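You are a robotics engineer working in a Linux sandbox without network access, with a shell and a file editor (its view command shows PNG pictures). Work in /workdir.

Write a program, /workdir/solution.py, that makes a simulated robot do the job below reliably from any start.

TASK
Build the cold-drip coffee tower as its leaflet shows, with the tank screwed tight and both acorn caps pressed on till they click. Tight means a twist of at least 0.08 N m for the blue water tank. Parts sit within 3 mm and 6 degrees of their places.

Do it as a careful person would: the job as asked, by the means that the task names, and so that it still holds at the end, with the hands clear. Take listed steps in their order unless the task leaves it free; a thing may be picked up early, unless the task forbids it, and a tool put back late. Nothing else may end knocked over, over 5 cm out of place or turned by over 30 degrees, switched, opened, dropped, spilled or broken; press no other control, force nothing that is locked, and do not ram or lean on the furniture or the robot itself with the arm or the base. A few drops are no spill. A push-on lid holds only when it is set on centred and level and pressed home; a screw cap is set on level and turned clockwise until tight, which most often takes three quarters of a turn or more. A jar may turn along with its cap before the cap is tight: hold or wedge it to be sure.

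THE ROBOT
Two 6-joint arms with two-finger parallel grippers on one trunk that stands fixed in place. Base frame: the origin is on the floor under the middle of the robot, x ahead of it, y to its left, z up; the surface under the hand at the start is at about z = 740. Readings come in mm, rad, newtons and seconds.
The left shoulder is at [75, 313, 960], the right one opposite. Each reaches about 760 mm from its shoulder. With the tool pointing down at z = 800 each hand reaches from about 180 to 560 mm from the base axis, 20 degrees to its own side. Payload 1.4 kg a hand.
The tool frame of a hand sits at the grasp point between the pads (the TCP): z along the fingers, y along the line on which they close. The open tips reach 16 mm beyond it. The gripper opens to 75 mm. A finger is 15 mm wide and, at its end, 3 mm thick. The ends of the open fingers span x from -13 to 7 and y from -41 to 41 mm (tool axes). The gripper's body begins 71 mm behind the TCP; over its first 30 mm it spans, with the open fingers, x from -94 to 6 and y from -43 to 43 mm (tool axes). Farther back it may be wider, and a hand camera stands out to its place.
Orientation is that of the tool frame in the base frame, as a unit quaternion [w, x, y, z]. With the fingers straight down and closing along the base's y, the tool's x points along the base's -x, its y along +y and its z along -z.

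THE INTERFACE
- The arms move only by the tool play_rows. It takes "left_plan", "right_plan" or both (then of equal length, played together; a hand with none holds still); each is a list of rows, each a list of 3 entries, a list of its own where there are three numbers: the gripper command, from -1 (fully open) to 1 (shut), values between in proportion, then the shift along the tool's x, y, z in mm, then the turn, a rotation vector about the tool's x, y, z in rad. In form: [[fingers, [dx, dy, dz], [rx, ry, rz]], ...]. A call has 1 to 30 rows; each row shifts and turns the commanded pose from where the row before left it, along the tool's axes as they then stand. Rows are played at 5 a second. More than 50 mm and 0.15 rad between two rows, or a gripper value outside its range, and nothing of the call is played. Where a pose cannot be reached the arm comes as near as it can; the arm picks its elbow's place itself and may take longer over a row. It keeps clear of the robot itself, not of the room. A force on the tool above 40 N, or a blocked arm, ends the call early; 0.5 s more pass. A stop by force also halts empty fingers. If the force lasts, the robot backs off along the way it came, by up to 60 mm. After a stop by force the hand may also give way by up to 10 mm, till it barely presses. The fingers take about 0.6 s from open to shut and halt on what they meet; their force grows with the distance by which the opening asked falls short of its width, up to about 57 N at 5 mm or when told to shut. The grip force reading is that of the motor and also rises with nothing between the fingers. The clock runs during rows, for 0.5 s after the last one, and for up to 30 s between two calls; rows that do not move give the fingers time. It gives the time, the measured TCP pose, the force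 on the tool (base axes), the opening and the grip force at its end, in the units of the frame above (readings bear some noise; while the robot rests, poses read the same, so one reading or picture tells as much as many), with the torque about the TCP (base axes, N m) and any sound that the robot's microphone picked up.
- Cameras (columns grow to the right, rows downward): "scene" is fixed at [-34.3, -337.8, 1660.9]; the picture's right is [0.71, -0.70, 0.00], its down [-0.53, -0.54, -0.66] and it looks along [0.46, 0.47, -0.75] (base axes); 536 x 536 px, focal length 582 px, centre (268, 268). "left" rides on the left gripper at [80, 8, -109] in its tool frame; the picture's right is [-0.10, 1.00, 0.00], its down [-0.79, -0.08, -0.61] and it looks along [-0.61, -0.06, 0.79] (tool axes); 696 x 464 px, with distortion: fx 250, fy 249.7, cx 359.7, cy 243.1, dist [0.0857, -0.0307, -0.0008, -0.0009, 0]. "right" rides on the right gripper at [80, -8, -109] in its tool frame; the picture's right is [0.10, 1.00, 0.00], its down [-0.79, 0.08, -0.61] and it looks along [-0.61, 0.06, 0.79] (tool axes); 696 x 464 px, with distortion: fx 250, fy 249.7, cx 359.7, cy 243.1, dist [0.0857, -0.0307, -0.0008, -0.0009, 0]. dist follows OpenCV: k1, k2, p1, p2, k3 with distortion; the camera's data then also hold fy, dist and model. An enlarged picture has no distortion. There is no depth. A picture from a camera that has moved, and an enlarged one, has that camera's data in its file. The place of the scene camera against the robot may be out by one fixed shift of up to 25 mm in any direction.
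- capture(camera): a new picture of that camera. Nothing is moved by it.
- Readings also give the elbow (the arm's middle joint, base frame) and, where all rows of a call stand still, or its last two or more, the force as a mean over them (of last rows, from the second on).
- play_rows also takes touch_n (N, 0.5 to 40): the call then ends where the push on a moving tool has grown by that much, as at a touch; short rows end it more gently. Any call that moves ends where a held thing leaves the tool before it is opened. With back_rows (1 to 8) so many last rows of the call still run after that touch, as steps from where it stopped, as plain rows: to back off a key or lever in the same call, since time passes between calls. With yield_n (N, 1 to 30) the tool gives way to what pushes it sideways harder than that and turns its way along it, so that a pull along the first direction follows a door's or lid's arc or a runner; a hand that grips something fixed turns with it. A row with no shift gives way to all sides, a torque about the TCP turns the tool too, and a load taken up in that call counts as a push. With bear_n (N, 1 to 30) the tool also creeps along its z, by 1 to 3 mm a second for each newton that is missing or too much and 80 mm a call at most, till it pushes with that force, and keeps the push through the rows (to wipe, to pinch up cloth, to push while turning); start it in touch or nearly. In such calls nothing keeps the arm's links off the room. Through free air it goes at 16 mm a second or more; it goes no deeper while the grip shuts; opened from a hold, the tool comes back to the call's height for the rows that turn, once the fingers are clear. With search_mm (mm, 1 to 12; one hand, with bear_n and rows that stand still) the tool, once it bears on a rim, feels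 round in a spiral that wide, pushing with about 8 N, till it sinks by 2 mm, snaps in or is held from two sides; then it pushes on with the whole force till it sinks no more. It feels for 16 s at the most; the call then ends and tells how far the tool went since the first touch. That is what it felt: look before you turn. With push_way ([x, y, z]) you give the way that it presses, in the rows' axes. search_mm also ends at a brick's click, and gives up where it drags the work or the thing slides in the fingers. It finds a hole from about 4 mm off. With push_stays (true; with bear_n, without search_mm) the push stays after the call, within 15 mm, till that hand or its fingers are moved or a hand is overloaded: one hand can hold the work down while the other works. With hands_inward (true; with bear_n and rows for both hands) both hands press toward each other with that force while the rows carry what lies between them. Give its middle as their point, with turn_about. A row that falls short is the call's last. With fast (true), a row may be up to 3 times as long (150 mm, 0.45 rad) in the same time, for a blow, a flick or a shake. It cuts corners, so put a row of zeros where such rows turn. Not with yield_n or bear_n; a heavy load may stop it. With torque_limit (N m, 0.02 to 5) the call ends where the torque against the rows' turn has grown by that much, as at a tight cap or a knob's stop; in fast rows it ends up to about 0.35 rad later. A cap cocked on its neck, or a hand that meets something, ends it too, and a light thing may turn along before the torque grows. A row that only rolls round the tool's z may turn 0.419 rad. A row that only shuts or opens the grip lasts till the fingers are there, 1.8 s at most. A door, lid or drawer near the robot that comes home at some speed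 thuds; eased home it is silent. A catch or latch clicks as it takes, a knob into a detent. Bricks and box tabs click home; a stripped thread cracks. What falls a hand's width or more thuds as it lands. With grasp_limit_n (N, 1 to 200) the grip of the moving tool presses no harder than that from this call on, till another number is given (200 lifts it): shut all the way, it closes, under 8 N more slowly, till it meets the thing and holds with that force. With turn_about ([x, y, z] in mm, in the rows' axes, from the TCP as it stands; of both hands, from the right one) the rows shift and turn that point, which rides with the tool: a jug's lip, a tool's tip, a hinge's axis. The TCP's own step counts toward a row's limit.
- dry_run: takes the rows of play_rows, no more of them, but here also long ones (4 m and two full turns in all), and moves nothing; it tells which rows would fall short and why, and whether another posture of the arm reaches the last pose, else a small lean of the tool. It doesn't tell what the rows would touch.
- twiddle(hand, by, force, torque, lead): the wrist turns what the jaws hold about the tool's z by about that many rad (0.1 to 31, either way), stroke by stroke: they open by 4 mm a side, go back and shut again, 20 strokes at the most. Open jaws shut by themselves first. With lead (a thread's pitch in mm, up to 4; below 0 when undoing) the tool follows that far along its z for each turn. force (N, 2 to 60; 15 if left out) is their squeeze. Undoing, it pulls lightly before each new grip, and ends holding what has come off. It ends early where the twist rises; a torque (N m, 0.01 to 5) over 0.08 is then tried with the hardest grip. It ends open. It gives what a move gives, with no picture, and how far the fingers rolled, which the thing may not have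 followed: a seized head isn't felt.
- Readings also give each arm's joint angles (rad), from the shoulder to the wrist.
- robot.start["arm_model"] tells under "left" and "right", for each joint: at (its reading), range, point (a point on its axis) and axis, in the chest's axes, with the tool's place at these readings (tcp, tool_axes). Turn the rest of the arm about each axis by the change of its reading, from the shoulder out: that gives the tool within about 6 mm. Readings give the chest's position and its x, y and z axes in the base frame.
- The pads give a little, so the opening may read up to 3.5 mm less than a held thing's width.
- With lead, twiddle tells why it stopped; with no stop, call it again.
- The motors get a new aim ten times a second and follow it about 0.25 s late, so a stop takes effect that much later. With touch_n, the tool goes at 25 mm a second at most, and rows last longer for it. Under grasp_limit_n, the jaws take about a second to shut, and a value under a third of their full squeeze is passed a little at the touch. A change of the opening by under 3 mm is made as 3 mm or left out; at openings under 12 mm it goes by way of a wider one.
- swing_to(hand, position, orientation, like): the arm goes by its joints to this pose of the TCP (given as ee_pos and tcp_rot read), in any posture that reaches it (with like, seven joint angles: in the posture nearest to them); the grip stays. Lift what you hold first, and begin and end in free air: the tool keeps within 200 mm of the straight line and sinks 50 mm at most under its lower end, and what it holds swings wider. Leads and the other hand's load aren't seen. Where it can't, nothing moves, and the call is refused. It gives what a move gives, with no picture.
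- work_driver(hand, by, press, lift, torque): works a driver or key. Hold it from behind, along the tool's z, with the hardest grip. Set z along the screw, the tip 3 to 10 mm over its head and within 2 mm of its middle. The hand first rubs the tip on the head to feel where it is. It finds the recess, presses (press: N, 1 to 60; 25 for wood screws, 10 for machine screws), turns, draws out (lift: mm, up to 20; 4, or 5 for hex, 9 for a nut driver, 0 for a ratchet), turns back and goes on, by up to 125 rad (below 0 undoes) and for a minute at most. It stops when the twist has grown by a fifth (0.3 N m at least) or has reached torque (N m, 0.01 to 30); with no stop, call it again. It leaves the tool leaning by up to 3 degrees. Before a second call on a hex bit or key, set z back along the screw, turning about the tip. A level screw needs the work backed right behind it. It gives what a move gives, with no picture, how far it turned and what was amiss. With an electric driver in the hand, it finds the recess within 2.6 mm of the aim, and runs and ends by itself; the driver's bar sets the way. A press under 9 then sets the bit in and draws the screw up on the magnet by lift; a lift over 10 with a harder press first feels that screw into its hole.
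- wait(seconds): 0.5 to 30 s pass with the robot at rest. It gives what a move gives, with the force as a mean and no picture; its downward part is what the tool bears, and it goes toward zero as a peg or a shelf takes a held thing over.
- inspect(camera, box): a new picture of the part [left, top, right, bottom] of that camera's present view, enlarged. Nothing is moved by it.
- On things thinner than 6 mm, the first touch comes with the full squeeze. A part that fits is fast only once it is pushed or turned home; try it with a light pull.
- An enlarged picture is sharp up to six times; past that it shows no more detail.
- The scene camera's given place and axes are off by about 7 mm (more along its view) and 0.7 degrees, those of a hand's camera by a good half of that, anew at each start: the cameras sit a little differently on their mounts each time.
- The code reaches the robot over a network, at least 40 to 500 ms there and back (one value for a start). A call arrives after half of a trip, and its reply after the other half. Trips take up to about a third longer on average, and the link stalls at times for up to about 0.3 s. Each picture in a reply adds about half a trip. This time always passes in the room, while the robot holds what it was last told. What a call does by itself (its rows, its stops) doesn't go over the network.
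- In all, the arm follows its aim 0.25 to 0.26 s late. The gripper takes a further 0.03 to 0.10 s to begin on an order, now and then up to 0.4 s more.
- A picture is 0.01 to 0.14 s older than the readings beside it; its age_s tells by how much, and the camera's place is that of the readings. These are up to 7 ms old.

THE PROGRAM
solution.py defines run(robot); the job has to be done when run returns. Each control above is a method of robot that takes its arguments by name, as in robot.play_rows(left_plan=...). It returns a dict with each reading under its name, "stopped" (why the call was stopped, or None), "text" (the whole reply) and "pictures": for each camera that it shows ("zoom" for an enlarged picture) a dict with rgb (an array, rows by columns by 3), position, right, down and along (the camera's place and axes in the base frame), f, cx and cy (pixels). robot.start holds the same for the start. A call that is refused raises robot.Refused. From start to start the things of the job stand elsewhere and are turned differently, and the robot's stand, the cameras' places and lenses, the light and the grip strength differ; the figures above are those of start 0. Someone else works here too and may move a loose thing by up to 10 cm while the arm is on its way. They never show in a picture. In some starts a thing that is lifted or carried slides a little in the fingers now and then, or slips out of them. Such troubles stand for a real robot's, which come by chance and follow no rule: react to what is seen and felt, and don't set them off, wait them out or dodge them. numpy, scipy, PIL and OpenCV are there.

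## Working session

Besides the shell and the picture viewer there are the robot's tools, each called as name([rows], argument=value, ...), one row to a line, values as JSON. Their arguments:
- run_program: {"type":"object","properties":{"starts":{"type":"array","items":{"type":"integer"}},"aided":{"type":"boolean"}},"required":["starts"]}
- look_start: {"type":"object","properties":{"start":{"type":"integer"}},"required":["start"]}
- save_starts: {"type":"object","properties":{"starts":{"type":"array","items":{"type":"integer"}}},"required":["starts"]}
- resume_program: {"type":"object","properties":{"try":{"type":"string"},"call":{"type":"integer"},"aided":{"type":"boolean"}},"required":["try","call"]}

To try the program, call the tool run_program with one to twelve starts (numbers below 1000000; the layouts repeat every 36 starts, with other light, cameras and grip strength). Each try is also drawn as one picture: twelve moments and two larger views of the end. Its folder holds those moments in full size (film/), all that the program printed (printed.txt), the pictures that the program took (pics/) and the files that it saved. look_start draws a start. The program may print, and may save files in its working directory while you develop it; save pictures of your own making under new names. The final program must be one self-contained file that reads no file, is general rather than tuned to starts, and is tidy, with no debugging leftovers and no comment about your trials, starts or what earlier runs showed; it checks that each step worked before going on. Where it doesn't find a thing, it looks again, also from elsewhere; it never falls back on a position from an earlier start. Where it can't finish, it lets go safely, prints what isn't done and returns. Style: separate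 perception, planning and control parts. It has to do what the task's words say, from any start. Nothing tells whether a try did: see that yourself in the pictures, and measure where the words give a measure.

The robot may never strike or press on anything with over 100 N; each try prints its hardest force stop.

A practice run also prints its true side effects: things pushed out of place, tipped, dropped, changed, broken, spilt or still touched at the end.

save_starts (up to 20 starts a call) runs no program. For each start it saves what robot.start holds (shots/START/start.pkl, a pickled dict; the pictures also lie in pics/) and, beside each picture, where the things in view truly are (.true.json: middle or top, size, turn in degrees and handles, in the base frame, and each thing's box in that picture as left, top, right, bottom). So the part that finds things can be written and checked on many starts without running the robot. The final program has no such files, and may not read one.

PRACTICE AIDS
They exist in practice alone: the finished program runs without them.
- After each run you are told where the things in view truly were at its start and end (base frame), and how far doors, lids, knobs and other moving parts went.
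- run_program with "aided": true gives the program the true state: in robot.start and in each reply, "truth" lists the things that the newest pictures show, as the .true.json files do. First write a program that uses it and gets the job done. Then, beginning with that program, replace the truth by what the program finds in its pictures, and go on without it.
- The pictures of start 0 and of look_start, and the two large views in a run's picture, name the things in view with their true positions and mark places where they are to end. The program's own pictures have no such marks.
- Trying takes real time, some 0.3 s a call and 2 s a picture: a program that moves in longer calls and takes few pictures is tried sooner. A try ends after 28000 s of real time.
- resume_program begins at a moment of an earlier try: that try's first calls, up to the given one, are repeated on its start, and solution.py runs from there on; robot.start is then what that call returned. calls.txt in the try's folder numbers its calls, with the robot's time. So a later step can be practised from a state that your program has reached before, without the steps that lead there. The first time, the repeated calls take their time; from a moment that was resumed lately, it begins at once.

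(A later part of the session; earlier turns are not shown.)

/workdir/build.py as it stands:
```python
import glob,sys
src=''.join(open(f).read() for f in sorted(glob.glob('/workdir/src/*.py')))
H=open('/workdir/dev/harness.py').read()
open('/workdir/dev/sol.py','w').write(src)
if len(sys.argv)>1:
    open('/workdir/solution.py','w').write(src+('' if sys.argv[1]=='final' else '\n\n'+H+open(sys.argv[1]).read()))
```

```bash
cd /workdir && ls src dev && wc -l src/* && cat dev/un.py | head -60 && ls runs | tail -30
```

```text
dev:
__pycache__
acts.py
allp.py
bed.txt
bench.py
brief.py
cache_051_start1.pkl
cache_051_start13.pkl
cache_051_start14.pkl
cache_051_start17.pkl
cache_051_start2.pkl
cache_051_start4.pkl
cache_051_start5.pkl
cache_051_start7.pkl
cache_051_start8.pkl
cache_051_start9.pkl
cache_053_start36.pkl
cache_053_start39.pkl
cache_053_start42.pkl
cache_053_start46.pkl
cache_053_start48.pkl
cache_053_start51.pkl
cache_053_start52.pkl
cache_053_start54.pkl
cache_053_start55.pkl
cache_053_start83.pkl
cal.py
calerr.py
calv.py
caps.py
data.py
dims.py
draws.py
e1.py
e2.py
ed.py
events.py
fall.py
fitkin.py
gaps.py
harness.py
heights.py
jolts.py
lib0.py
margins.py
mkscene.py
mock.py
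mockall.sh
models.py
near.py
ortho.py
pace.py
perview.py
plantest.py
plot.py
radial.py
rd.py
recal.py
relook.py
replay.py
resurvey.py
resweep.py
rims.py
seq.py
sfm.py
shape.py
shape2.py
shelfmap.py
slides.py
sol.py
stale.py
stands.py
stretch.py
strokes.py
surv.py
sway.py
synth.py
t1.py
t10.py
t11.py
t12.py
t13.py
t14.py
t15.py
t16.py
t17.py
t2.py
t3.py
t4.py
t4_tail.py
t5.py
t5_tail.py
t6.py
t6_tail.py
t7.py
t7_tail.py
t8.py
t8_tail.py
t9.py
t9_tail.py
tablez.py
tails.sh
tanks.py
thr.py
throws.py
towers.py
toy
tp_051_start1.pkl
tp_051_start13.pkl
tp_051_start14.pkl
tp_051_start17.pkl
tp_051_start2.pkl
tp_051_start4.pkl
tp_051_start5.pkl
tp_051_start7.pkl
tp_051_start8.pkl
tp_051_start9.pkl
tp_053_start36.pkl
tp_053_start39.pkl
tp_053_start42.pkl
tp_053_start46.pkl
tp_053_start48.pkl
tp_053_start51.pkl
tp_053_start52.pkl
tp_053_start54.pkl
tp_053_start55.pkl
tp_053_start83.pkl
trim.py
trim2.py
truecam.py
trueposes.py
truth.py
twist.py
ucache_051_start14.pkl
ucache_051_start4.pkl
ucache_051_start7.pkl
ucache_053_start39.pkl
ucache_053_start42.pkl
ucache_053_start46.pkl
ucache_053_start51.pkl
ucache_053_start52.pkl
ucache_053_start55.pkl
ucache_053_start83.pkl
ucache_098_start72.pkl
ucache_098_start73.pkl
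ucache_098_start74.pkl
ucache_098_start77.pkl
ucache_098_start80.pkl
ucache_098_start81.pkl
ucache_098_start84.pkl
ucache_098_start85.pkl
ucache_098_start89.pkl
ucache_098_start90.pkl
ucache_099_start20.pkl
ucache_099_start21.pkl
ucache_099_start22.pkl
ucache_099_start23.pkl
ucache_099_start24.pkl
ucache_099_start25.pkl
ucache_099_start26.pkl
ucache_099_start27.pkl
ucache_099_start28.pkl
ucache_099_start29.pkl
ucache_099_start30.pkl
ucache_099_start31.pkl
ucache_103_start121.pkl
ucache_103_start126.pkl
ucache_103_start144.pkl
ucache_103_start148.pkl
ucache_103_start154.pkl
ucache_103_start158.pkl
ucache_103_start161.pkl
ucache_103_start57.pkl
ucache_103_start58.pkl
ucache_103_start61.pkl
ucache_103_start62.pkl
ucache_103_start64.pkl
un.py
v.jpg
variants.txt
where.py
x_bed.py
x_head.py
yaws.py

src:
10_geometry.py
20_shapes.py
30_kit.py
40_perception.py
41_fit.py
42_calibration.py
43_finder.py
44_scene.py
50_planning.py
60_control.py
70_job.py
   167 src/10_geometry.py
   222 src/20_shapes.py
   133 src/30_kit.py
   181 src/40_perception.py
   181 src/41_fit.py
   147 src/42_calibration.py
    68 src/43_finder.py
   223 src/44_scene.py
   233 src/50_planning.py
   172 src/60_control.py
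   525 src/70_job.py
  2252 total
"""offline views of unaided runs"""
import sys,os,glob,json; sys.path.insert(0,'/workdir/dev')
from data import *
import sol
class P(pickle.Pickler):
    def persistent_id(s,o): return next((k for k,v in SHAPES.items() if v is o),None) if hasattr(o,'skin') else None
class U(pickle.Unpickler):
    def persistent_load(s,k): return SHAPES[k]
def dump(o,f): P(open(f,'wb')).dump(o)
def undump(f): return U(open(f,'rb')).load()
def start_of(name): return lib0.load('/workdir/runs/'+name)[0]['r'] if os.path.exists('/workdir/runs/'+name+'/out.txt') or int(name[:3])<99 else pickle.load(open('/workdir/shots/%s/start.pkl'%name.split('start')[1],'rb'))
def truth_of(name):
    T={}
    for f in glob.glob('/workdir/shots/%d/pics/*.true.json'%(int(name.split('start')[1])%36)):
        j=json.load(open(f))
        for t in (j['things'] if isinstance(j,dict) else j): T[(t['name'],*t['centre'])]=t
    return list(T.values())
def files(name): return sorted(glob.glob('/workdir/runs/%s/pics/*_zoom.json'%name),key=lambda f:int(os.path.basename(f).split('_')[0]))
def cam(p): return pose(p['position'],Rotation.from_matrix(np.c_[p['right'],p['down'],p['along']]).as_matrix())
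def load(f): p=json.load(open(f));p['rgb']=cv2.imread(f[:-4]+'png')[...,::-1];return p
def joints_of(p,n,nominal): return solve_joints(n,cam(p)@inverse(nominal[n]))[0]
def survey(name):
    cache='/workdir/dev/ucache_%s.pkl'%name
    if os.path.exists(cache): return undump(cache)
    st=start_of(name);hands={n:Hand(n,st) for n in HANDS};nominal={n:h.mount for n,h in hands.items()};F=files(name);wide,near=[],[]
    K=12 if int(name[:3])>=103 else 10
    for i in range(2*K):
        n=HANDS[i//K];a,b=load(F[2*i]),load(F[2*i+1]);hands[n].joints=joints_of(a,n,nominal);posture=copy.copy(hands[n])
        wide.append(View(a,posture));near.append(View(b,posture))
        if i%K==K-1: locate_camera(hands[n],wide[-K:])
    spots=Calibration(list(hands.values()),wide).solve()
    dump((hands,near,spots,nominal),cache);return hands,near,spots,nominal
def report(S,name):
    T=truth_of(name);out=[]
    for t in S.things:
        c=[np.array(u['centre'][:2])-t.position[:2] for u in T if u['name']==TRUE.get(t.name,t.name)]
        if c and min(map(norm,c))>8: out.append('%s at %s off %s'%(t.name,t.position.round(),min(c,key=norm).round()))
    return out
if __name__=='__main__':
    for name in sys.argv[1:]:
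        hands,near,spots,nominal=survey(name);S=Scene(hands);S.add_leaflet(spots);old=Scene.examine;log={}
        def ex(self,views,n,frame,doubt):
            r=old(self,views,n,frame,doubt);log.setdefault(n,[]).append(r[0]);return r
        Scene.examine=ex;S.take_stock(near);Scene.examine=old
        print(name,S.missing(),report(S,name),' '.join('%s %.2f'%(n[:3],max(v)/S.FINDABLE[n][1]) for n,v in log.items() if n in S.FINDABLE and max(v)<1.3*S.FINDABLE[n][1]),flush=True)
        if not {'cork pad','block','valve','round-hole shelf','square-hole shelf'}&set(S.missing()): S.add_holders()
        pickle.dump(S,open('/workdir/tmp/scene%s.pkl'%name.split('start')[1],'wb'))
def file_of(name,call):
    C=[int(l.split()[0]) for l in open('/workdir/runs/%s/calls.txt'%name) if 'inspect' in l];F=files(name)
    assert len(C)==len(F),(len(C),len(F));return F[C.index(call)]
101_start108
101_start112
101_start118
101_start122
101_start125
101_start21
101_start22
101_start25
101_start26
101_start28
102_start118
102_start122
102_start22
102_start28
102_start72
102_start90
103_start121
103_start126
103_start144
103_start148
103_start154
103_start158
103_start161
103_start57
103_start58
103_start61
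103_start62
103_start64
104_start144
104_start57
```

```bash
cd /workdir && cat src/70_job.py
```

```text
# ======================================================================================
# The job
# ======================================================================================

# Tool poses (x, y, z, then tilt, heading and roll in degrees) from which the cameras cover the table.
# For the calibration, each arm is nearly straight in two of them.
SURVEY = {
    "left": [(300, 330, 980, 10, 60, 10), (380, 270, 940, 0, 20, 0), (330, 190, 1030, 25, 15, -25),
             (370, 70, 950, 5, -35, 0), (570, 25, 970, 35, -30, 0), (480, 140, 960, 15, 25, 20),
             (430, 200, 1060, 35, -50, -30), (480, 330, 950, 15, -40, -20), (575, 425, 965, 25, 15, 0),
             (470, 460, 960, 20, 50, -10), (330, 380, 1040, 15, -15, 15), (360, 500, 950, 5, 5, 0)],
    "right": [(340, -260, 950, 5, 15, 0), (480, -230, 960, 20, 10, -15), (610, -240, 965, 30, 5, 0),
              (400, -200, 1060, 35, 65, 30), (500, -150, 960, 25, 60, 20), (360, -10, 1000, 15, 50, 15),
              (450, 20, 970, 25, 10, 0), (570, -25, 970, 35, 30, 0), (470, -60, 960, 20, -10, -20),
              (380, -110, 940, 0, -15, 0), (300, -120, 970, 10, -25, -15), (330, -260, 1040, 20, 5, 15)],
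}
WHOLE_VIEW, NEAR_VIEW = [0, 0, 696, 464], [165, 0, 555, 260]
PUSH_STEP, HARDEST_PUSH = 3, 30
# Under this push it takes 0.1 N m to rock the posts off their shoulders, and more to wind the tower up by this angle.
TIGHT_PUSH, TIGHT_WIND = 18, 6 * DEG
MOST_TWIST = 0.9  # N m as read, friction included
MOST_STROKES, MOST_TRIES = 24, 5


def survey_poses(hand):
    return [tool_pose(row[:3], *np.multiply(row[3:], DEG)) for row in SURVEY[hand]]


class Builder:
    def __init__(self, robot):
        self.hands = {name: Hand(name, robot.start) for name in HANDS}
        self.sounds = set()
        self.arms = {name: Arm(robot, hand, list(self.hands.values()), self.sounds) for name, hand in self.hands.items()}
        self.scene = Scene(self.hands)
        self.eyes = Eyes(robot, self.scene)
        self.to_do, self.doubted = list(STEPS), set()
        self.thread_left = PARTS["tank"].proud  # how far the tank has yet to be screwed down
        self.stood_at = {}  # for each thing that has been in a hand, the pose in which it last stood

    def other(self, arm):
        return self.arms[OTHER[arm.hand.name]]

    def planner(self, arm, thing):
        """A planner for handling a thing once the other arm is out of the way."""
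        return Planner(self.scene, arm.hand, [thing, self.other(arm).hand])

    def rest_joints(self, arm):
        return arm.hand.joints_for(tool_pose((290, 420 * SIDE[arm.hand.name], 1020), 15 * DEG, 0))[0]

    def travel(self, arm, joints):
        """Takes an arm to a posture through free air."""
        arm.regain_step()
        route = Planner(self.scene, arm.hand).path(joints)
        if route is None:
            self.scene.setbacks.append((arm.hand.name, joints))
            raise Setback(f"no free way for the {arm.hand.name} arm")
        arm.follow(route, Arm.BRISK)
        arm.hand.deviation = np.zeros(6)

    def go(self, arm, joints):
        """Takes an arm to a posture once the other one is out of its way."""
        self.rest(self.other(arm))
        self.travel(arm, joints)

    def rest(self, arm):
        if travel(arm.hand.joints - self.rest_joints(arm)) > 40:
            self.travel(arm, self.rest_joints(arm))

    def survey(self):
        """Calibrates both arms and finds the kit."""
        wide, near = [], []
        self.arms["right"].follow([self.rest_joints(self.arms["right"])], Arm.BRISK)
        for name, arm in self.arms.items():
            for tool in survey_poses(name):
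                arm.follow([solve_joints(name, tool)[0]], Arm.BRISK)
                posture = copy.copy(arm.hand)
                wide.append(self.eyes.view(posture, WHOLE_VIEW))
                near.append(self.eyes.view(posture, NEAR_VIEW))
            locate_camera(arm.hand, wide[-len(SURVEY[name]):])
        self.scene.add_leaflet(Calibration(list(self.hands.values()), wide).solve())
        self.scene.take_stock(near)
        self.persist(self.scene.add_holders)

    def sweep(self, shift):
        """Views of the table from those poses of the survey, shifted, that the arms can take."""
        views = []
        for name, arm in self.arms.items():
            for tool in survey_poses(name) if not self.scene.held_by(arm.hand) else []:
                joints, room = arm.hand.joints_for(shifted(tool, shift))
                if room > Planner.LEAST_ROOM and Planner(self.scene, arm.hand, [self.other(arm).hand]).is_roomy(joints):
                    arm.jaws = -1.0
                    self.go(arm, joints)
                    views.append(self.eyes.view(copy.copy(arm.hand), NEAR_VIEW))
                    self.scene.place_camera(views[-1])
        return views

    def seek(self):
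        """Looks from new places till nothing of the kit is missing."""
        for shift, rigour in (((-15, 25, -10), 1.0), ((20, -30, -25), 0.55)):
            if self.scene.missing():
                self.scene.take_stock(self.sweep(shift), rigour)
        if self.scene.missing():
            raise Setback(f"not found: {', '.join(self.scene.missing())}")
        if BASE not in self.scene.tower:
            self.scene.found_tower()

    def hold(self, arm, thing, doubt):
        """Notes that a thing rides with a hand, and by how much (mm) it may have slid between the jaws."""
        spread = (doubt, 0.4, doubt, 0.4 * doubt, 2 * doubt, 0.6 * doubt)
        thing.settle(thing.pose, spread, arm.hand, arm.hand.pose @ pose(PINCH))

    def check_standing(self, arm, thing, doubt=2.0):
        self.scene.stand(thing, thing.pose, doubt)
        fit = self.eyes.look([arm.hand], apply(thing.pose, thing.shape.skin), [[thing]])
        if fit.support(thing) < 0.5:
            raise Lost(thing)

    def pick(self, arm, thing, tool):
        part = PARTS[thing.name]
        grip = inverse(thing.pose) @ tool
        arm.jaws = 1 - 2 * open_width(thing) / FULL_OPENING
        self.go(arm, arm.hand.joints_for(backed_off(tool))[0])
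        self.check_standing(arm, thing)
        arm.steer(thing.pose @ grip, PINCH, 1.2, 1.0)
        arm.shut(part.squeeze)
        self.check_grip(arm, thing)
        local = inverse(arm.hand.pose) @ thing.pose
        thing.settle(arm.hand.pose @ shifted(local, (0, -apply(local, apply(grip, PINCH))[1], 0)), np.zeros(6))
        self.hold(arm, thing, 2.0)
        self.stood_at[thing] = thing.pose
        arm.slide(shifted(arm.hand.pose, LIFT * UP))
        self.check_held(arm, thing)

    def check_grip(self, arm, thing):
        if not arm.grips(PARTS[thing.name].width):
            raise Lost(thing)

    def check_held(self, arm, thing):
        self.check_grip(arm, thing)
        self.hold(arm, thing, 2.0)
        fit = self.eyes.look([arm.hand], apply(thing.pose, thing.shape.skin), [[thing]])
        if fit.support(thing) < 0.35:
            raise Setback(f"the {thing.name} isn't seen in the hand")

    def look_at_tower(self, arm, thing, step, doubt=1.0):
        """Measures the tower and the part for a step with both cameras; gives the part's way to its seat."""
        self.scene.straighten()
        group = self.scene.held_by(arm.hand) or [thing]
        if group[0].parent is arm.hand:
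            self.check_grip(arm, group[0])
            self.hold(arm, group[0], doubt)
        points = [apply(self.scene.seat(*step)[0], thing.shape.skin), *(apply(part.pose, part.shape.skin) for part in group)]
        tower = [part for part in self.scene.tower.values() if part not in group and part.name not in BURIED]
        fit = self.eyes.look([arm.hand, self.other(arm).hand], np.vstack(points), [tower, group])
        if fit.support(*tower) < 0.3:
            raise Lost(self.scene.tower[BASE])
        if fit.support(*group) < 0.35:
            raise Lost(group[0])
        self.doubted.clear()
        return self.scene.seat(*step)[0][:3, 3] - thing.position

    def watch(self, arm, thing, step, seated):
        """Brings the other hand's camera to where it sees a part's seat from the side, clear of the seated tool."""
        helper, part, (seat, host) = self.other(arm), PARTS[thing.name], self.scene.seat(*step)
        mouth = apply(seat, circle(min(thing.shape.radius, 25), part.depth + 3, 8)[:, :3])
        screens = arm.hand.solids() + [(body.shape, body.pose) for body in self.scene.things if body not in (thing, host)]
        planner = Planner(self.scene, helper.hand)
        swings = np.unique(np.linspace(-1.2, 1.2, 5) * part.swing)
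        for tool in [backed_off(seated), *(turned(seated, swing * UP, seat[:3, 3]) for swing in swings)]:
            planner.avoid(arm.hand.at(arm.hand.joints_for(tool)[0]))
        joints = planner.watch_post(mouth, screens, (arm.hand.pose @ arm.hand.mount)[:3, 3])
        if joints is None:
            raise Setback("no place to watch from")
        helper.jaws = -1.0
        self.travel(helper, joints)

    def tool_for(self, arm, thing, step, height):
        """The tool's pose that has a held thing upright at a height over its seat."""
        seat, period = self.scene.seat(*step)[0], PARTS[thing.name].period
        yaw = yaw_of(with_tilt(thing.pose, 0))
        if period:
            yaw += wrapped(yaw_of(seat) - yaw, period)
        return pose(seat[:3, 3] + height * UP, yaw * UP) @ inverse(thing.pose) @ arm.hand.pose

    def station(self, step):
        part = PARTS[step[0]]
        return Station(self.scene.seat(*step)[0], part.depth + part.hover, part.period, True, part.swing)

    def put_back(self, arm, thing):
        """Returns a held thing to where it was taken from."""
        tool = self.stood_at[thing] @ inverse(thing.pose) @ arm.hand.pose
        self.go(arm, arm.hand.joints_for(shifted(tool, LIFT * UP))[0])
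        arm.lower(tool, apply(inverse(arm.hand.pose), thing.position), self.stood_at[thing][2, 3] + LIFT / 2)
        self.scene.stand(thing, self.stood_at[thing])
        self.let_go(arm, thing)

    def carry(self, arm, thing, station):
        """Brings a held thing over a station."""
        grip = inverse(thing.pose) @ arm.hand.pose
        tool = self.planner(arm, thing).best_turn(thing, grip, station)[1]
        if tool is None:
            self.put_back(arm, thing)
            raise Setback(f"the {thing.name} can't be put in as it was held")
        rise = station.frame[2, 3] + station.rise - (tool @ inverse(grip))[2, 3]
        self.go(arm, arm.hand.joints_for(shifted(tool, rise * UP))[0])

    def set_down(self, arm, thing, station):
        """Puts a held thing on the table."""
        self.carry(arm, thing, station)
        self.check_held(arm, thing)
        frame = pose(station.frame[:3, 3], with_tilt(thing.pose, tilt_of(station.frame))[:3, :3])
        tool = frame @ inverse(thing.pose) @ arm.hand.pose
        arm.steer(shifted(tool, 5 * UP), PINCH, 3, 2)
        arm.slide(shifted(tool, -4 * UP), Arm.CREEP)
        self.scene.stand(thing, frame)
        self.let_go(arm, thing)

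    def lower(self, arm, thing, step, height):
        """Lowers a held thing to a height over its seat; gives the way that it is then seen to have left."""
        mouth = self.scene.seat(*step)[0][2, 3] + PARTS[thing.name].entry
        arm.lower(self.tool_for(arm, thing, step, height), apply(inverse(arm.hand.pose), thing.position), mouth)
        return self.look_at_tower(arm, thing, step)

    def insert(self, arm, thing, step):
        """Lowers a held thing into its seat, checking on it just over the mouth, just inside it and at the end."""
        part = PARTS[thing.name]
        for _ in range(6):
            end = drop_height(thing.name, inverse(thing.pose) @ arm.hand.pose) + part.proud + 0.7
            way = self.lower(arm, thing, step, part.entry + 7)
            if -way[2] > part.entry + 4 and norm(way[:2]) > 1:
                self.lower(arm, thing, step, part.entry + 3)
            way = self.lower(arm, thing, step, max(part.entry - 5, end))
            if end + 1 < -way[2] < part.entry - 2:
                way = self.lower(arm, thing, step, end)
            if -way[2] < end + 1.6 and norm(way[:2]) < 8:
                return
            arm.slide(shifted(arm.hand.pose, max(part.entry + 9 + way[2], 0) * UP))
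            self.look_at_tower(arm, thing, step, 2.0)
        raise Setback(f"the {thing.name} doesn't go in")

    def press_home(self, arm, cap):
        """Pushes a held cap down, ever harder, till it clicks."""
        tool, foot = arm.hand.pose, apply(inverse(arm.hand.pose), cap.position)
        for _ in range(HARDEST_PUSH // PUSH_STEP):
            if not self.sounds & CLICKS:
                arm.bear(PUSH_STEP, foot, tool)
        arm.ease()

    def wind(self, arm):
        """How far the top shelf is seen to be turned clockwise against the base."""
        shelf = self.scene.tower[TOP]
        shelf.settle(shelf.pose, (2, 2, 0.5, 0.5, 0.5, 3))
        fit = self.eyes.look([arm.hand, self.other(arm).hand], apply(shelf.pose, shelf.shape.skin), [[shelf]])
        if fit.support(shelf) < 0.35:
            raise Lost(shelf)
        return wrapped(yaw_of(self.scene.tower[BASE].pose) - yaw_of(shelf.pose), np.pi)

    def stroke(self, arm, tank, valve):
        """Turns the held tank clockwise to the end of the hand's swing, or till it is tight; tells whether it is."""
        self.thread_left += np.clip(self.scene.height(tank, TANK) - self.thread_left, -0.3, 0.05)
        near_seat = self.thread_left < 0.55 * PITCH
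        push = TIGHT_PUSH if near_seat else PUSH_STEP
        self.scene.install(valve, VALVE)
        tool = self.tool_for(arm, tank, TANK, self.scene.height(tank, TANK))
        foot, wind, tight = apply(inverse(arm.hand.pose), tank.position), 0.0, False
        left = wrapped(heading_of(tool) - bearing(arm.hand.name, tank.position)) + PARTS[tank.name].swing
        for _ in range(push // PUSH_STEP):
            arm.bear(PUSH_STEP, foot, tool)
        while (left > 0 or wind > TIGHT_WIND / 2) and not tight:
            angle = min(max(left, 3 * DEG), TIGHT_WIND + 3 * DEG - max(wind, 0) if near_seat else 24 * DEG)
            tool, left = arm.turn(-angle, push, foot, tool), left - angle
            self.thread_left = max(self.thread_left - PITCH * angle / (2 * np.pi), 0)
            wind = self.wind(arm) if near_seat else 0.0
            tight = wind > TIGHT_WIND or arm.twist() > MOST_TWIST
        if tight:
            arm.turn(wind + 2 * VALVE_PLAY, push, foot, tool)
        arm.ease()
        return tight

    def swing_back(self, arm, valve):
        """Lifts the valve's square out of its hole by the tank, and turns both back by a quarter."""
        self.scene.hang_valve(self.thread_left)
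        lifted, axis = self.tool_for(arm, valve, VALVE, VALVE_LIFT), self.scene.seat(*VALVE)[0][:3, 3]
        arm.slide(lifted)
        arm.trace([turned(lifted, angle * UP, axis) for angle in np.linspace(0, np.pi / 2, 20)], Arm.STEADY)

    def screw_tight(self, arm, tank):
        """Screws the tank on in one grip, a quarter turn at a time, with the shelf's hole as a spanner on the valve."""
        valve = self.scene.tower[VALVE]
        if tank.parent is not arm.hand:
            self.hold(arm, tank, 1.0)
            self.stood_at[tank] = tank.pose
        self.look_at_tower(arm, tank, TANK)
        for _ in range(MOST_STROKES):
            if valve.parent is tank:
                self.insert(arm, valve, VALVE)
            if self.stroke(arm, tank, valve):
                return
            self.swing_back(arm, valve)
        raise Setback("the tank doesn't get tight")

    def on_thread(self, arm):
        """Whether a hand holds the tank in the valve, so that it can't take it away."""
        return any(thing.name == "tank" and norm(thing.position - self.scene.seat(*TANK)[0][:3, 3]) < PARTS["tank"].depth
                   for thing in self.scene.held_by(arm.hand))

    def let_go(self, arm, thing):
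        if arm.jaws > 0.99:
            arm.ease()
            arm.shut(3)
            arm.open(open_width(thing))
        arm.rise()
        arm.retreat(backed_off(arm.hand.pose))

    def fasten(self, arm, thing, step):
        """Fastens a part that is held in its seat, if it needs that, and lets go of it."""
        if thing.name == "acorn cap":
            self.press_home(arm, thing)
        if step == TANK:
            self.screw_tight(arm, thing)
            self.scene.install(thing, step)
        self.let_go(arm, thing)

    def check_seated(self, arm, thing, step):
        """Checks that a part sits in its seat; one that stands too high counts as loose again."""
        height = -self.look_at_tower(arm, thing, step)[2]
        if height > PARTS[thing.name].proud + 2:
            self.scene.stand(self.scene.tower.pop(step), thing.pose)
            raise Setback(f"the {thing.name} isn't down in its seat")
        if thing.name == "acorn cap" and height > 0.5 and not self.sounds & CLICKS:
            raise Setback("the acorn cap hasn't clicked")
        if step == TANK and height > 1:
            raise Setback("the tank isn't screwed down")

    def draw(self, arm, shelf, pull):
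        """Draws a shelf along its tray by its middle hole."""
        tool = Planner(self.scene, arm.hand, [shelf]).hook(shelf, pull)
        if tool is None:
            raise Setback(f"the {shelf.name} is out of reach")
        grip = inverse(shelf.pose) @ tool
        arm.jaws = -1.0
        self.go(arm, arm.hand.joints_for(shifted(tool, 35 * UP))[0])
        self.check_standing(arm, shelf)
        arm.shut(10)
        arm.steer(shifted(shelf.pose @ grip, 14 * UP), PINCH, 1.5, 3)
        arm.steer(shelf.pose @ grip, PINCH, 3, 1.5, tries=4)
        arm.slide(shifted(shelf.pose @ grip, pull))
        self.scene.stand(shelf, shifted(shelf.pose, pull))
        arm.slide(shifted(arm.hand.pose, 45 * UP))
        arm.open(FULL_OPENING)
        self.check_standing(arm, shelf, 8)

    def move(self, thing, rest, suits=lambda station: True):
        """Puts a thing elsewhere on the table in a resting pose; tells whether a hand could."""
        for arm in reversed(self.arms.values()):
            for tool, station in self.planner(arm, thing).moves(thing, rest):
                if suits(station):
                    self.pick(arm, thing, tool)
                    self.set_down(arm, thing, station)
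                    return True
        return False

    def turn_over(self, thing, step):
        """Tips a fallen part onto its foot, or lays it so that it can be put in; tells whether a hand could."""
        def suits(station):
            return any(self.planner(arm, thing).best_grip(thing, station, self.station(step)) is not None
                       for arm in self.arms.values())

        if thing.name in TIPPING:
            return self.move(thing, resting(thing.shape, *TIPPING[thing.name]))
        return self.move(thing, resting(thing.shape, nearest_rest(thing.name, np.pi / 2)), suits)

    def relay(self, thing, step):
        """Brings a thing nearer to where and how a hand can take it in a grip that suits its seat."""
        name, end = step
        near_end = min(apply(self.scene.tray, [(0, 63, 12), (0, -63, 12)]), key=lambda end: end[0])
        if thing.fallen and self.turn_over(thing, step):
            self.scene.forget(thing)
            self.seek()
        elif step == TOP and thing.position[2] > TABLE_Z + 6 and norm(near_end - thing.position) > 30:
            self.draw(self.arms["left"], thing, (near_end - thing.position) * LEVEL)
        elif name in POSTS and end > 0:
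            self.build((name, -end))
            post = self.scene.tower.pop((name, -end))
            self.scene.stand(post, post.pose)
        elif name in POSTS or not self.move(thing, resting(thing.shape, tilt_of(thing.pose))):
            raise Setback(f"the {name} is out of reach")

    def fetch(self, step):
        """Takes the part for a step into a hand that can put it in, unless one has it already."""
        for arm in self.arms.values():
            for thing in self.scene.held_by(arm.hand):
                return arm, thing
        for _ in range(4):
            things = sorted(self.scene.loose(step[0]), key=lambda thing: norm(thing.position - SHOULDER["left"]))
            for arm, thing in itertools.product(self.arms.values(), things):
                tool = self.planner(arm, thing).best_grip(thing, standing(thing), self.station(step))
                if tool is not None:
                    self.pick(arm, thing, tool)
                    return arm, thing
            self.relay(things[0], step)
        raise Setback(f"the {step[0]} is out of reach")

    def put_in(self, step):
        """Brings the part for a step into its seat and fastens it; gives the arm that did it."""
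        arm, thing = self.fetch(step)
        if not self.on_thread(arm):
            self.carry(arm, thing, self.station(step))
            self.watch(arm, thing, step, self.tool_for(arm, thing, step, 0))
            self.look_at_tower(arm, thing, step, 2.0)
            arm.slide(self.tool_for(arm, thing, step, PARTS[thing.name].depth + 13))
        if step not in self.scene.tower:
            self.insert(arm, thing, step)
            self.scene.install(thing, step)
        self.fasten(arm, thing, step)
        return arm

    def come_back(self, step):
        """Looks afresh at a part that is in the tower already, and fastens it if it needs that; gives the arm that did it."""
        thing = self.scene.tower[step]
        self.scene.straighten()
        for arm in self.arms.values():
            tool = self.planner(arm, thing).best_grip(thing, self.station(step))
            if tool is not None:
                break
        else:
            raise Setback(f"the {thing.name} is out of reach")
        grip = shifted(tool, -self.scene.seat(*step)[0][:3, 3] - UP)
        arm.jaws = 1 - 2 * open_width(thing) / FULL_OPENING
        self.go(arm, arm.hand.joints_for(arm.hand.toward(tool, backed_off(tool)))[0])
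        self.watch(arm, thing, step, tool)
        self.look_at_tower(arm, thing, step)
        if PARTS[thing.name].proud:
            arm.steer(shifted(grip, thing.position), PINCH, 1.2, 1.0)
            arm.shut(PARTS[thing.name].squeeze)
            self.check_grip(arm, thing)
            self.fasten(arm, thing, step)
        return arm

    def build(self, step):
        self.sounds -= CLICKS
        left_there = step in self.scene.tower and not any(map(self.on_thread, self.arms.values()))
        arm = self.come_back(step) if left_there else self.put_in(step)
        self.check_seated(arm, self.scene.tower[step], step)

    def notice_slip(self, arm):
        """Gives up what has left a hand; a part that left it just over its seat is first looked for there."""
        arm.call("wait", seconds=1)
        held = self.scene.held_by(arm.hand)
        if held and not arm.grips(PARTS[held[0].name].width):
            for thing in reversed(held):
                step = next(step for step in (*self.to_do, VALVE) if step[0] == thing.name)
                if norm(thing.position - self.station(step).frame[:3, 3]) < self.station(step).rise:
                    self.scene.install(thing, step)
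                else:
                    self.scene.forget(thing)

    def get_clear(self, arm):
        """Draws a hand back into free air: upward with what it holds, else open and backward."""
        away = shifted(arm.hand.pose, LIFT * UP)
        if not self.scene.held_by(arm.hand):
            arm.open(min(arm.hand.opening + 2 * JAW_GAP * (arm.jaws > 0.99), FULL_OPENING))
            away = backed_off(arm.hand.pose)
        if not Planner(self.scene, arm.hand).is_roomy(arm.hand.joints):
            arm.retreat(away)

    def recover(self, setback):
        """Gives up what isn't where it was taken to be, a part of the tower at the second time; gets the hands clear."""
        self.scene.setbacks += [(name, hand.joints) for name, hand in self.hands.items()]
        if isinstance(setback, Lost) and not isinstance(setback.thing.parent, Hand):
            if setback.thing in self.doubted or setback.thing not in self.scene.tower.values():
                self.scene.forget(setback.thing)
            self.doubted.add(setback.thing)
        for arm in self.arms.values():
            self.notice_slip(arm)
            if self.on_thread(arm):
                arm.ease()
            else:
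                self.get_clear(arm)

    def persist(self, action):
        """Does something once the whole kit is found, and tries again after setbacks."""
        trouble, self.doubted, self.scene.setbacks = None, set(), []
        for _ in range(MOST_TRIES):
            try:
                if trouble:
                    print(f"Trying again: {trouble}.")
                    self.recover(trouble)
                self.seek()
                return action()
            except Setback as setback:
                trouble = setback
        raise trouble

    def assemble(self):
        """Takes the leaflet's steps in turn; if a cap is heard to come off, the caps are pressed home again."""
        for _ in range(2 * len(STEPS)):
            if not self.to_do:
                return
            self.persist(lambda: self.build(self.to_do[0]))
            self.to_do[:1] = [step for step in self.scene.tower if step[0] == "acorn cap" and POP in self.sounds]
            self.sounds.clear()

    def withdraw(self):
        """Empties both hands and parks them."""
        for arm in self.arms.values():
            self.notice_slip(arm)
            self.get_clear(arm)
            for thing in self.scene.held_by(arm.hand)[:1]:
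                self.put_back(arm, thing)
        for arm in reversed(self.arms.values()):
            self.rest(arm)


def run(robot):
    builder = Builder(robot)
    for stages in ((builder.survey, builder.assemble), (builder.withdraw,)):
        try:
            for stage in stages:
                stage()
        except Exception as trouble:
            print(f"Stopped: {trouble}.")
    print(f"Not done: {', '.join(name for name, _ in builder.to_do)}." if builder.to_do else "The tower is built.")
```

```bash
cd /workdir && python3 build.py && (timeout 550 python3 dev/un.py 103_start58 103_start61 103_start62 103_start64 103_start158 103_start154 > tmp/un_a.txt 2>&1 & timeout 550 python3 dev/un.py 103_start148 103_start144 103_start161 103_start126 103_start121 > tmp/un_b.txt 2>&1; wait); head -c 3000 tmp/un_a.txt tmp/un_b.txt
```

```text
==> tmp/un_a.txt <==
103_start58 [] [] rou 1.21 squ 1.22 car 1.10 cor 1.10
103_start61 [] [] 
103_start62 [] [] soc 1.30
103_start64 [] [] 
103_start158 [] [] 
103_start154 [] [] 

==> tmp/un_b.txt <==
103_start148 [] [] 
103_start144 [] [] 
103_start161 [] [] two 1.23 soc 1.30
103_start126 [] [] rac 1.16 blo 1.16 lid 1.28 two 1.30
103_start121 [] [] squ 1.14 blo 1.25 two 1.16 soc 1.19
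```

```bash
cd /workdir && cat src/43_finder.py src/44_scene.py
```

```text
class Finder:
    """Proposes places for shapes from maps of the edges that many views agree on at each height."""
    CELL, LEVEL = 1.25, 3.0
    MOST_POINTS = 150

    def __init__(self, views, low, high):
        self.views, self.low = views, np.array(low, float)
        self.size = tuple(int(span / self.CELL) for span in np.subtract(high, low))
        self.masks = [view.free_of_gripper() for view in views]
        self.maps = {}

    def edge_map(self, level):
        if level not in self.maps:
            total, weight = 0.0, 0.3
            for view, mask in zip(self.views, self.masks):
                camera = inverse(view.camera)
                lens = np.array([[view.focal, 0, view.centre[0]], [0, view.focal, view.centre[1]], [0, 0, 1]])
                warp = lens @ np.c_[camera[:3, :2] * self.CELL, apply(camera, [*self.low, level * self.LEVEL])]
                image, seen = (cv2.warpPerspective(source, warp, self.size, flags=cv2.INTER_LINEAR | cv2.WARP_INVERSE_MAP)
                               for source in (view.image, mask))
                eye = view.camera[:3, 3] - [*self.low, level * self.LEVEL]
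                x, y = (((np.arange(self.size[k]) * self.CELL - eye[k]) / eye[2]).astype(np.float32) for k in (0, 1))
                share = cv2.erode(seen, np.ones((7, 7), np.uint8)) / (1 + (x ** 2 + y[:, None] ** 2) ** 2)
                total = total + edge_field(image, 2 * Outline.FAINTEST) * share[..., None]
                weight = weight + share
            self.maps[level] = (127 * total.transpose(2, 0, 1) / weight).astype(np.int8, order="C")
        return self.maps[level] * np.float32(1 / 127)

    def merits(self, rows):
        """For each cell, how well the edge rows (point and tangent about the origin) lie on the maps there."""
        half, (width, height) = int(np.abs(rows[:, :2]).max() / self.CELL) + 1, self.size
        levels, total = np.rint(rows[:, 2] / self.LEVEL), np.zeros((height, width), np.float32)
        for level in np.unique(levels):
            some = rows[levels == level]
            layers = [cv2.copyMakeBorder(layer, *[half] * 4, cv2.BORDER_CONSTANT) for layer in self.edge_map(level)]
            for (x, y), weights in zip(np.rint(some[:, :2] / self.CELL).astype(int) + half, -doubled(some[:, 3:5])):
                for layer, weight in zip(layers, weights):
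                    cv2.scaleAdd(layer[y:y + height, x:x + width], float(weight), total, total)
        return total / len(rows)

    def vacant(self, floor, solids):
        """For each cell, whether none of the solids takes up the room just over a floor there."""
        spots = np.array(list(itertools.product(*(np.arange(2, count, 4) * self.CELL for count in self.size), [floor + 2])))
        gaps = np.min([shape.distance(apply(inverse(frame), spots + [*self.low, 0])) for shape, frame in solids], axis=0)
        return cv2.resize(gaps.reshape(len(range(2, self.size[0], 4)), -1).T, self.size) > 0

    def propose(self, shape, tilt, floor, count, solids):
        """The likeliest poses of a shape that rests at a tilt on a floor of a given height; a fallen one shuns the solids."""
        rest, rows = resting(shape, tilt, floor), shape.top_edges(self.CELL)
        if tilt:
            eye = apply(inverse(rest), (floor + 600) * UP)
            rows = shape.edges(eye, self.CELL)
            rows = rows[~hidden(rows[:, :3], eye, [(shape, np.eye(4))])]
        rows = rows[np.linspace(0, len(rows) - 1, min(len(rows), self.MOST_POINTS)).astype(int)]
        best, yaws = np.full(self.size[::-1], -1.0), np.zeros(self.size[::-1])
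        for yaw in np.arange(0, turn_period(shape, tilt) + 1e-6, 3.5 / norm(apply(rest, shape.skin) * LEVEL).max()):
            frame = pose(turn=yaw * UP) @ rest
            merits = self.merits(np.c_[apply(frame, rows[:, :3]), rows[:, 3:] @ frame[:3, :3].T])
            yaws[merits > best] = yaw
            best = np.maximum(best, merits)
        frames, best = [], best * self.vacant(floor, solids) if tilt else best
        for _ in range(count):
            cell = cv2.minMaxLoc(best)[3]
            frames.append(pose([*(self.low + np.multiply(cell, self.CELL)), 0], yaws[cell[::-1]] * UP) @ rest)
            cv2.circle(best, cell, int(shape.height / 4) if tilt else 5, -1, -1)
        return frames


class Setback(Exception):
    """A step didn't come out as planned."""


class Lost(Setback):
    """A thing isn't where it was taken to be."""

    def __init__(self, thing):
        super().__init__(f"the {thing.name} isn't where it should be")
        self.thing = thing


class Scene:
    """What is known of the table: the things of the kit, the tower so far and the fixed surroundings."""
    # For each thing: the height over the table at which it is first looked for, and the support that proves it.
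    # The plain cork pad comes last, when the round things that could pass for it have claimed their places.
    FINDABLE = {"base": (0, 0.5), "round-hole shelf": (12, 0.55), "square-hole shelf": (12, 0.6), "rack": (0, 0.45),
                "block": (0, 0.42), "carafe": (0, 0.35), "funnel": (0, 0.45), "collar": (0, 0.45), "cup": (0, 0.32),
                "filter": (0, 0.35), "dish": (0, 0.4), "valve": (9, 0.4), "tank": (30, 0.35), "lid": (0, 0.42),
                "acorn cap": (0, 0.42), "two-pin post": (0, 0.55), "socket post": (0, 0.55), "cork pad": (12, 0.3)}
    WALL_Y = 700.0

    def __init__(self, hands):
        self.hands, self.things, self.tower, self.tray = hands, [], {}, None
        self.lost = set()  # the kinds of things that have gone astray
        self.setbacks = []  # the hands and their joints at the setbacks of the step in hand
        self.fixtures = [(cuboid((200, 1200), (-900, 900), (600, TABLE_Z), 500), np.eye(4)),
                         (cuboid((-500, 1200), (self.WALL_Y, 900), (0, 2000), 500), np.eye(4))]

    def named(self, name):
        return [thing for thing in self.things if thing.name == name]

    def loose(self, name):
        return [thing for thing in self.named(name) if thing not in self.tower.values()]

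    def held_by(self, hand):
        """The thing in a hand's jaws, then what hangs on that."""
        return sorted((thing for thing in self.things if hand in thing.lineage()), key=lambda thing: len(thing.lineage()))

    def screens(self):
        """All that a camera can't see through."""
        solids = [(thing.shape, thing.pose) for thing in self.things if not thing.shape.clear]
        return solids + [solid for hand in self.hands.values() for solid in hand.solids()]

    def stand(self, thing, frame, doubt=2.0):
        """Notes that a thing stands or lies by itself at a pose."""
        thing.lay(frame, doubt)
        if thing not in self.things:
            self.things.append(thing)

    def forget(self, thing):
        """Gives up a thing; with a post also those in the rack, since that may have moved."""
        racked = [post for name in POSTS for post in self.loose(name) if thing.name in POSTS and not post.parent]
        self.things = [other for other in self.things if other not in (thing, *racked)]
        self.tower = {step: part for step, part in self.tower.items() if part is not thing}
        self.lost.add(thing.name)

    def seat(self, name, end):
        """Where a part belongs, and the part of the tower that takes it."""
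        part = PARTS[name]
        hosts = [(host, at) for (kind, at), host in self.tower.items() if kind == part.host and at * end >= 0]
        mouths = [apply(host.pose, (0 if at else end * POST_X, 0, part.seat + part.entry)) for host, at in hosts]
        along = mouths[0] - mouths[1] if len(hosts) == 2 else hosts[0][0].pose[:3, 0]
        return pose(np.mean(mouths, axis=0) - part.entry * UP, np.arctan2(along[1], along[0]) * UP), hosts[0][0]

    def straighten(self):
        """Expects the tower to stand plumb where its base was last seen, with each free part within the play of its seat."""
        for step, thing in self.tower.items():
            if step == BASE:
                self.stand(thing, shifted(thing.pose, (TABLE_Z - thing.position[2]) * UP))
            elif not isinstance(thing.lineage()[-1], Hand):
                (seat, host), part = self.seat(*step), PARTS[thing.name]
                spread = (PLAY, PLAY, 1.0 if part.proud else 0.4, 0.5, 0.5, 0.7 * bool(part.period))
                thing.settle(shifted(seat, np.clip(self.height(thing, step), 0, part.proud) * UP), spread, host)

    def height(self, thing, step):
        """How far a thing is above the seat of a step."""
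        return thing.position[2] - self.seat(*step)[0][2, 3]

    def install(self, thing, step):
        """Notes that a thing sits in the seat of a step."""
        self.stand(thing, thing.pose)
        self.tower[step] = thing
        self.straighten()

    def hang_valve(self, thread_left):
        """Notes that the valve, turned clockwise by its play, is about to go up with the tank."""
        valve, tank, drop = self.tower[VALVE], self.tower[TANK], PARTS["tank"].seat + thread_left
        turn = yaw_of(self.seat(*VALVE)[0]) - VALVE_PLAY - yaw_of(tank.pose)
        valve.settle(tank.pose @ pose(-drop * UP, turn * UP), (0.15, 0.15, 0.4, 0.3, 0.3, 3), tank)

    def place_camera(self, view):
        """Finds the play of a view's arm from the known things in it."""
        screens = [(thing.shape, thing.pose) for thing in self.things if not thing.shape.clear]
        Fit([view.hand]).add([view], self.things, screens + view.hand.solids(), search=True)

    def examine(self, views, name, frame, doubt):
        """Fits a resting thing near a pose to the views; gives its support and its pose."""
        body = Body(name, SHAPES[name])
        body.lay(frame, doubt)
        others = [thing for thing in self.things if thing.name != name or norm(thing.position - body.position) > 10]
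        screens = [(thing.shape, thing.pose) for thing in [body, *others] if not thing.shape.clear]
        fit = Fit([body])
        for view in views:
            fit.add([view], [body], view.hand.solids() + screens)
        fit.refine((4, 3, 2))
        support = fit.support(body)
        body.deviation[2] = 0
        return support, body.pose

    def sightings(self, finder, name, tilts, floor, rigour):
        """The poses in which the finder's views show a thing of a kind at a height over the table, the surest first."""
        solids, frames = self.fixtures + [(thing.shape, thing.pose) for thing in self.things], []
        for tilt in tilts:
            frames += finder.propose(SHAPES[name], tilt, TABLE_Z + floor, 8 if tilt or name == "acorn cap" else 3, solids)
        found = sorted((self.examine(finder.views, name, frame, 3) for frame in frames), key=lambda option: -option[0])
        return [frame for support, frame in found if support > rigour * self.FINDABLE[name][1]]

    def posts_in_rack(self, views, name):
        """The poses of the racked posts of a kind; two of a kind share an end, the one that the views bear out."""
        options = [(0, [])]
        for rack, way in itertools.product(self.named("rack"), (1, -1)):
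            posts = [(kind, *self.examine(views, kind, rack.pose @ pose((way * along, 0, foot)), 1.5))
                     for kind, along, foot in RACKED]
            options.append((sum(support for _, support, _ in posts),
                            [frame for kind, support, frame in posts if kind == name and support > 0.4]))
        return max(options, key=lambda option: option[0])[1]

    def missing(self):
        return [name for name in self.FINDABLE if len(self.named(name)) < 1 + (name in PAIRED)]

    def is_vacant(self, name, frame):
        """Whether no known thing stands where one of a kind is taken to be; the base may stand under its tower."""
        return name == "base" or all(norm((frame[:3, 3] - thing.position) * LEVEL) > 14 for thing in self.things)

    def rests(self, name):
        """The tilts and the height over the table at which to look for a thing; a lost one may lie anyhow, also on the base."""
        rests = [([0], floor) for floor in sorted({self.FINDABLE[name][0], 0}, reverse=True)]
        return rests + [(resting_tilts(name), floor) for floor in (0, SHAPES["base"].height) if name in self.lost]

    def admit(self, name, frames):
        """Adds things of a kind at those poses that are vacant, for as long as any is missing."""
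        for frame in frames:
            if name in self.missing() and self.is_vacant(name, frame):
                self.stand(Body(name, SHAPES[name]), frame)

    def take_stock(self, views, rigour=1.0):
        """Looks in the views for the holders and all that is missing of the kit, asking for a share of the usual proof."""
        finder = Finder(views, (250, -340), (850, 730))
        for holder in self.named("rack") + self.named("block"):
            self.stand(holder, [*self.sightings(finder, holder.name, [0], 0, 1.0), holder.pose][0])
        for name in self.missing():
            self.admit(name, self.posts_in_rack(views, name) if name in POSTS else [])
            for tilts, floor in self.rests(name):
                self.admit(name, self.sightings(finder, name, tilts, floor, rigour) if name in self.missing() else [])
        for valve, block in itertools.product(self.loose("valve"), self.named("block")):
            if not valve.parent and not valve.fallen:  # its square is hidden in the block, and turned as that is
                self.stand(valve, pose(valve.position, block.pose[:3, :3]))

    def add_holders(self):
        """Adds what the cork and the shelves lie on."""
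        cork, lower, upper = (self.named(name)[0] for name in ("cork pad", "round-hole shelf", "square-hole shelf"))
        self.tray = pose([*(lower.position + upper.position)[:2] / 2, TABLE_Z], lower.pose[:3, :3])
        self.fixtures += [(piece, self.tray) for piece in TRAY] + [(CORK_STAND, pose([*cork.position[:2], TABLE_Z]))]

    def found_tower(self):
        """Makes the base the tower's first part, with its end 1 to the left."""
        base = self.named("base")[0]
        self.stand(base, pose(base.position, yaw_of(base.pose) % np.pi * UP))
        self.tower = {BASE: base, **self.tower}
        self.straighten()

    def add_leaflet(self, spots):
        """Adds the leaflet as a slab: the leaning plane that holds the most spots of texture behind the kit."""
        spots = spots[np.all((spots > (600, -60, TABLE_Z + 30)) & (spots < (1050, self.WALL_Y - 40, 1050)), axis=1)]
        triples = spots[np.random.default_rng(0).integers(len(spots), size=(500, 3))]
        normals = unit(np.cross(triples[:, 1] - triples[:, 0], triples[:, 2] - triples[:, 0]))
        on_plane = np.abs(np.einsum("nmi,ni->nm", spots - triples[:, :1], normals)) < 5
        spots = spots[on_plane[np.argmax(on_plane.sum(axis=1) * (np.abs(normals[:, 0]) > 0.6))]]
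        normal = np.linalg.svd(spots - spots.mean(axis=0), full_matrices=False)[2][2]
        normal *= np.sign(normal[0])
        level = unit(np.cross(UP, normal))
        frame = pose(spots.mean(axis=0), np.c_[normal, level, np.cross(normal, level)])
        low, high = np.percentile(apply(inverse(frame), spots), (0.5, 99.5), axis=0)
        self.fixtures.append((cuboid((0, 60), (low[1] - 40, high[1] + 40), (-300, high[2] + 60), 500), frame))


class Eyes:
    """Takes pictures with the hand cameras and brings the scene into line with them."""

    def __init__(self, robot, scene):
        self.robot, self.scene = robot, scene

    def view(self, hand, box):
        return View(self.robot.inspect(camera=hand.name, box=box)["pictures"]["zoom"], hand)

    def close_up(self, hand, points):
        """An enlarged view that takes in the points."""
        lens = self.robot.start["pictures"][hand.name]
        size = np.array(lens["rgb"].shape[1::-1])
        local = apply(inverse(hand.pose @ hand.mount), points)
        pixels = local[:, :2] / np.maximum(local[:, 2:], 20) * lens["f"] + (lens["cx"], lens["cy"])
        margin = 22 * lens["f"] / np.median(norm(local))
        half = size / 2 * np.clip(np.max((np.ptp(pixels, axis=0) + 2 * margin) / size), 1 / 5.5, 1)
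        centre = np.clip((pixels.min(axis=0) + pixels.max(axis=0)) / 2, half, size - half)
        return self.view(hand, np.rint([*(centre - half), *(centre + half)]).astype(int).tolist())

    def look(self, hands, points, groups):
        """Fits groups of bodies to close-ups of the points, beginning with the camera that gives the better fit."""
        views = [self.close_up(hand, points) for hand in hands]
        fit = Fit(list(dict.fromkeys([*hands, *(link for group in groups for body in group for link in body.lineage())])))
        before, results = fit.state(), []
        for order in itertools.permutations(views[::-1]):
            fit.restore(before)
            fit.seek(order, groups, self.scene.screens)
            supports = [fit.support(*group, view=view) for group in groups for view in views]
            results.append((sum(supports), fit.state()))
            if min(supports) > 0.7:
                break
        fit.restore(max(results, key=lambda result: result[0])[1])
        return fit
```

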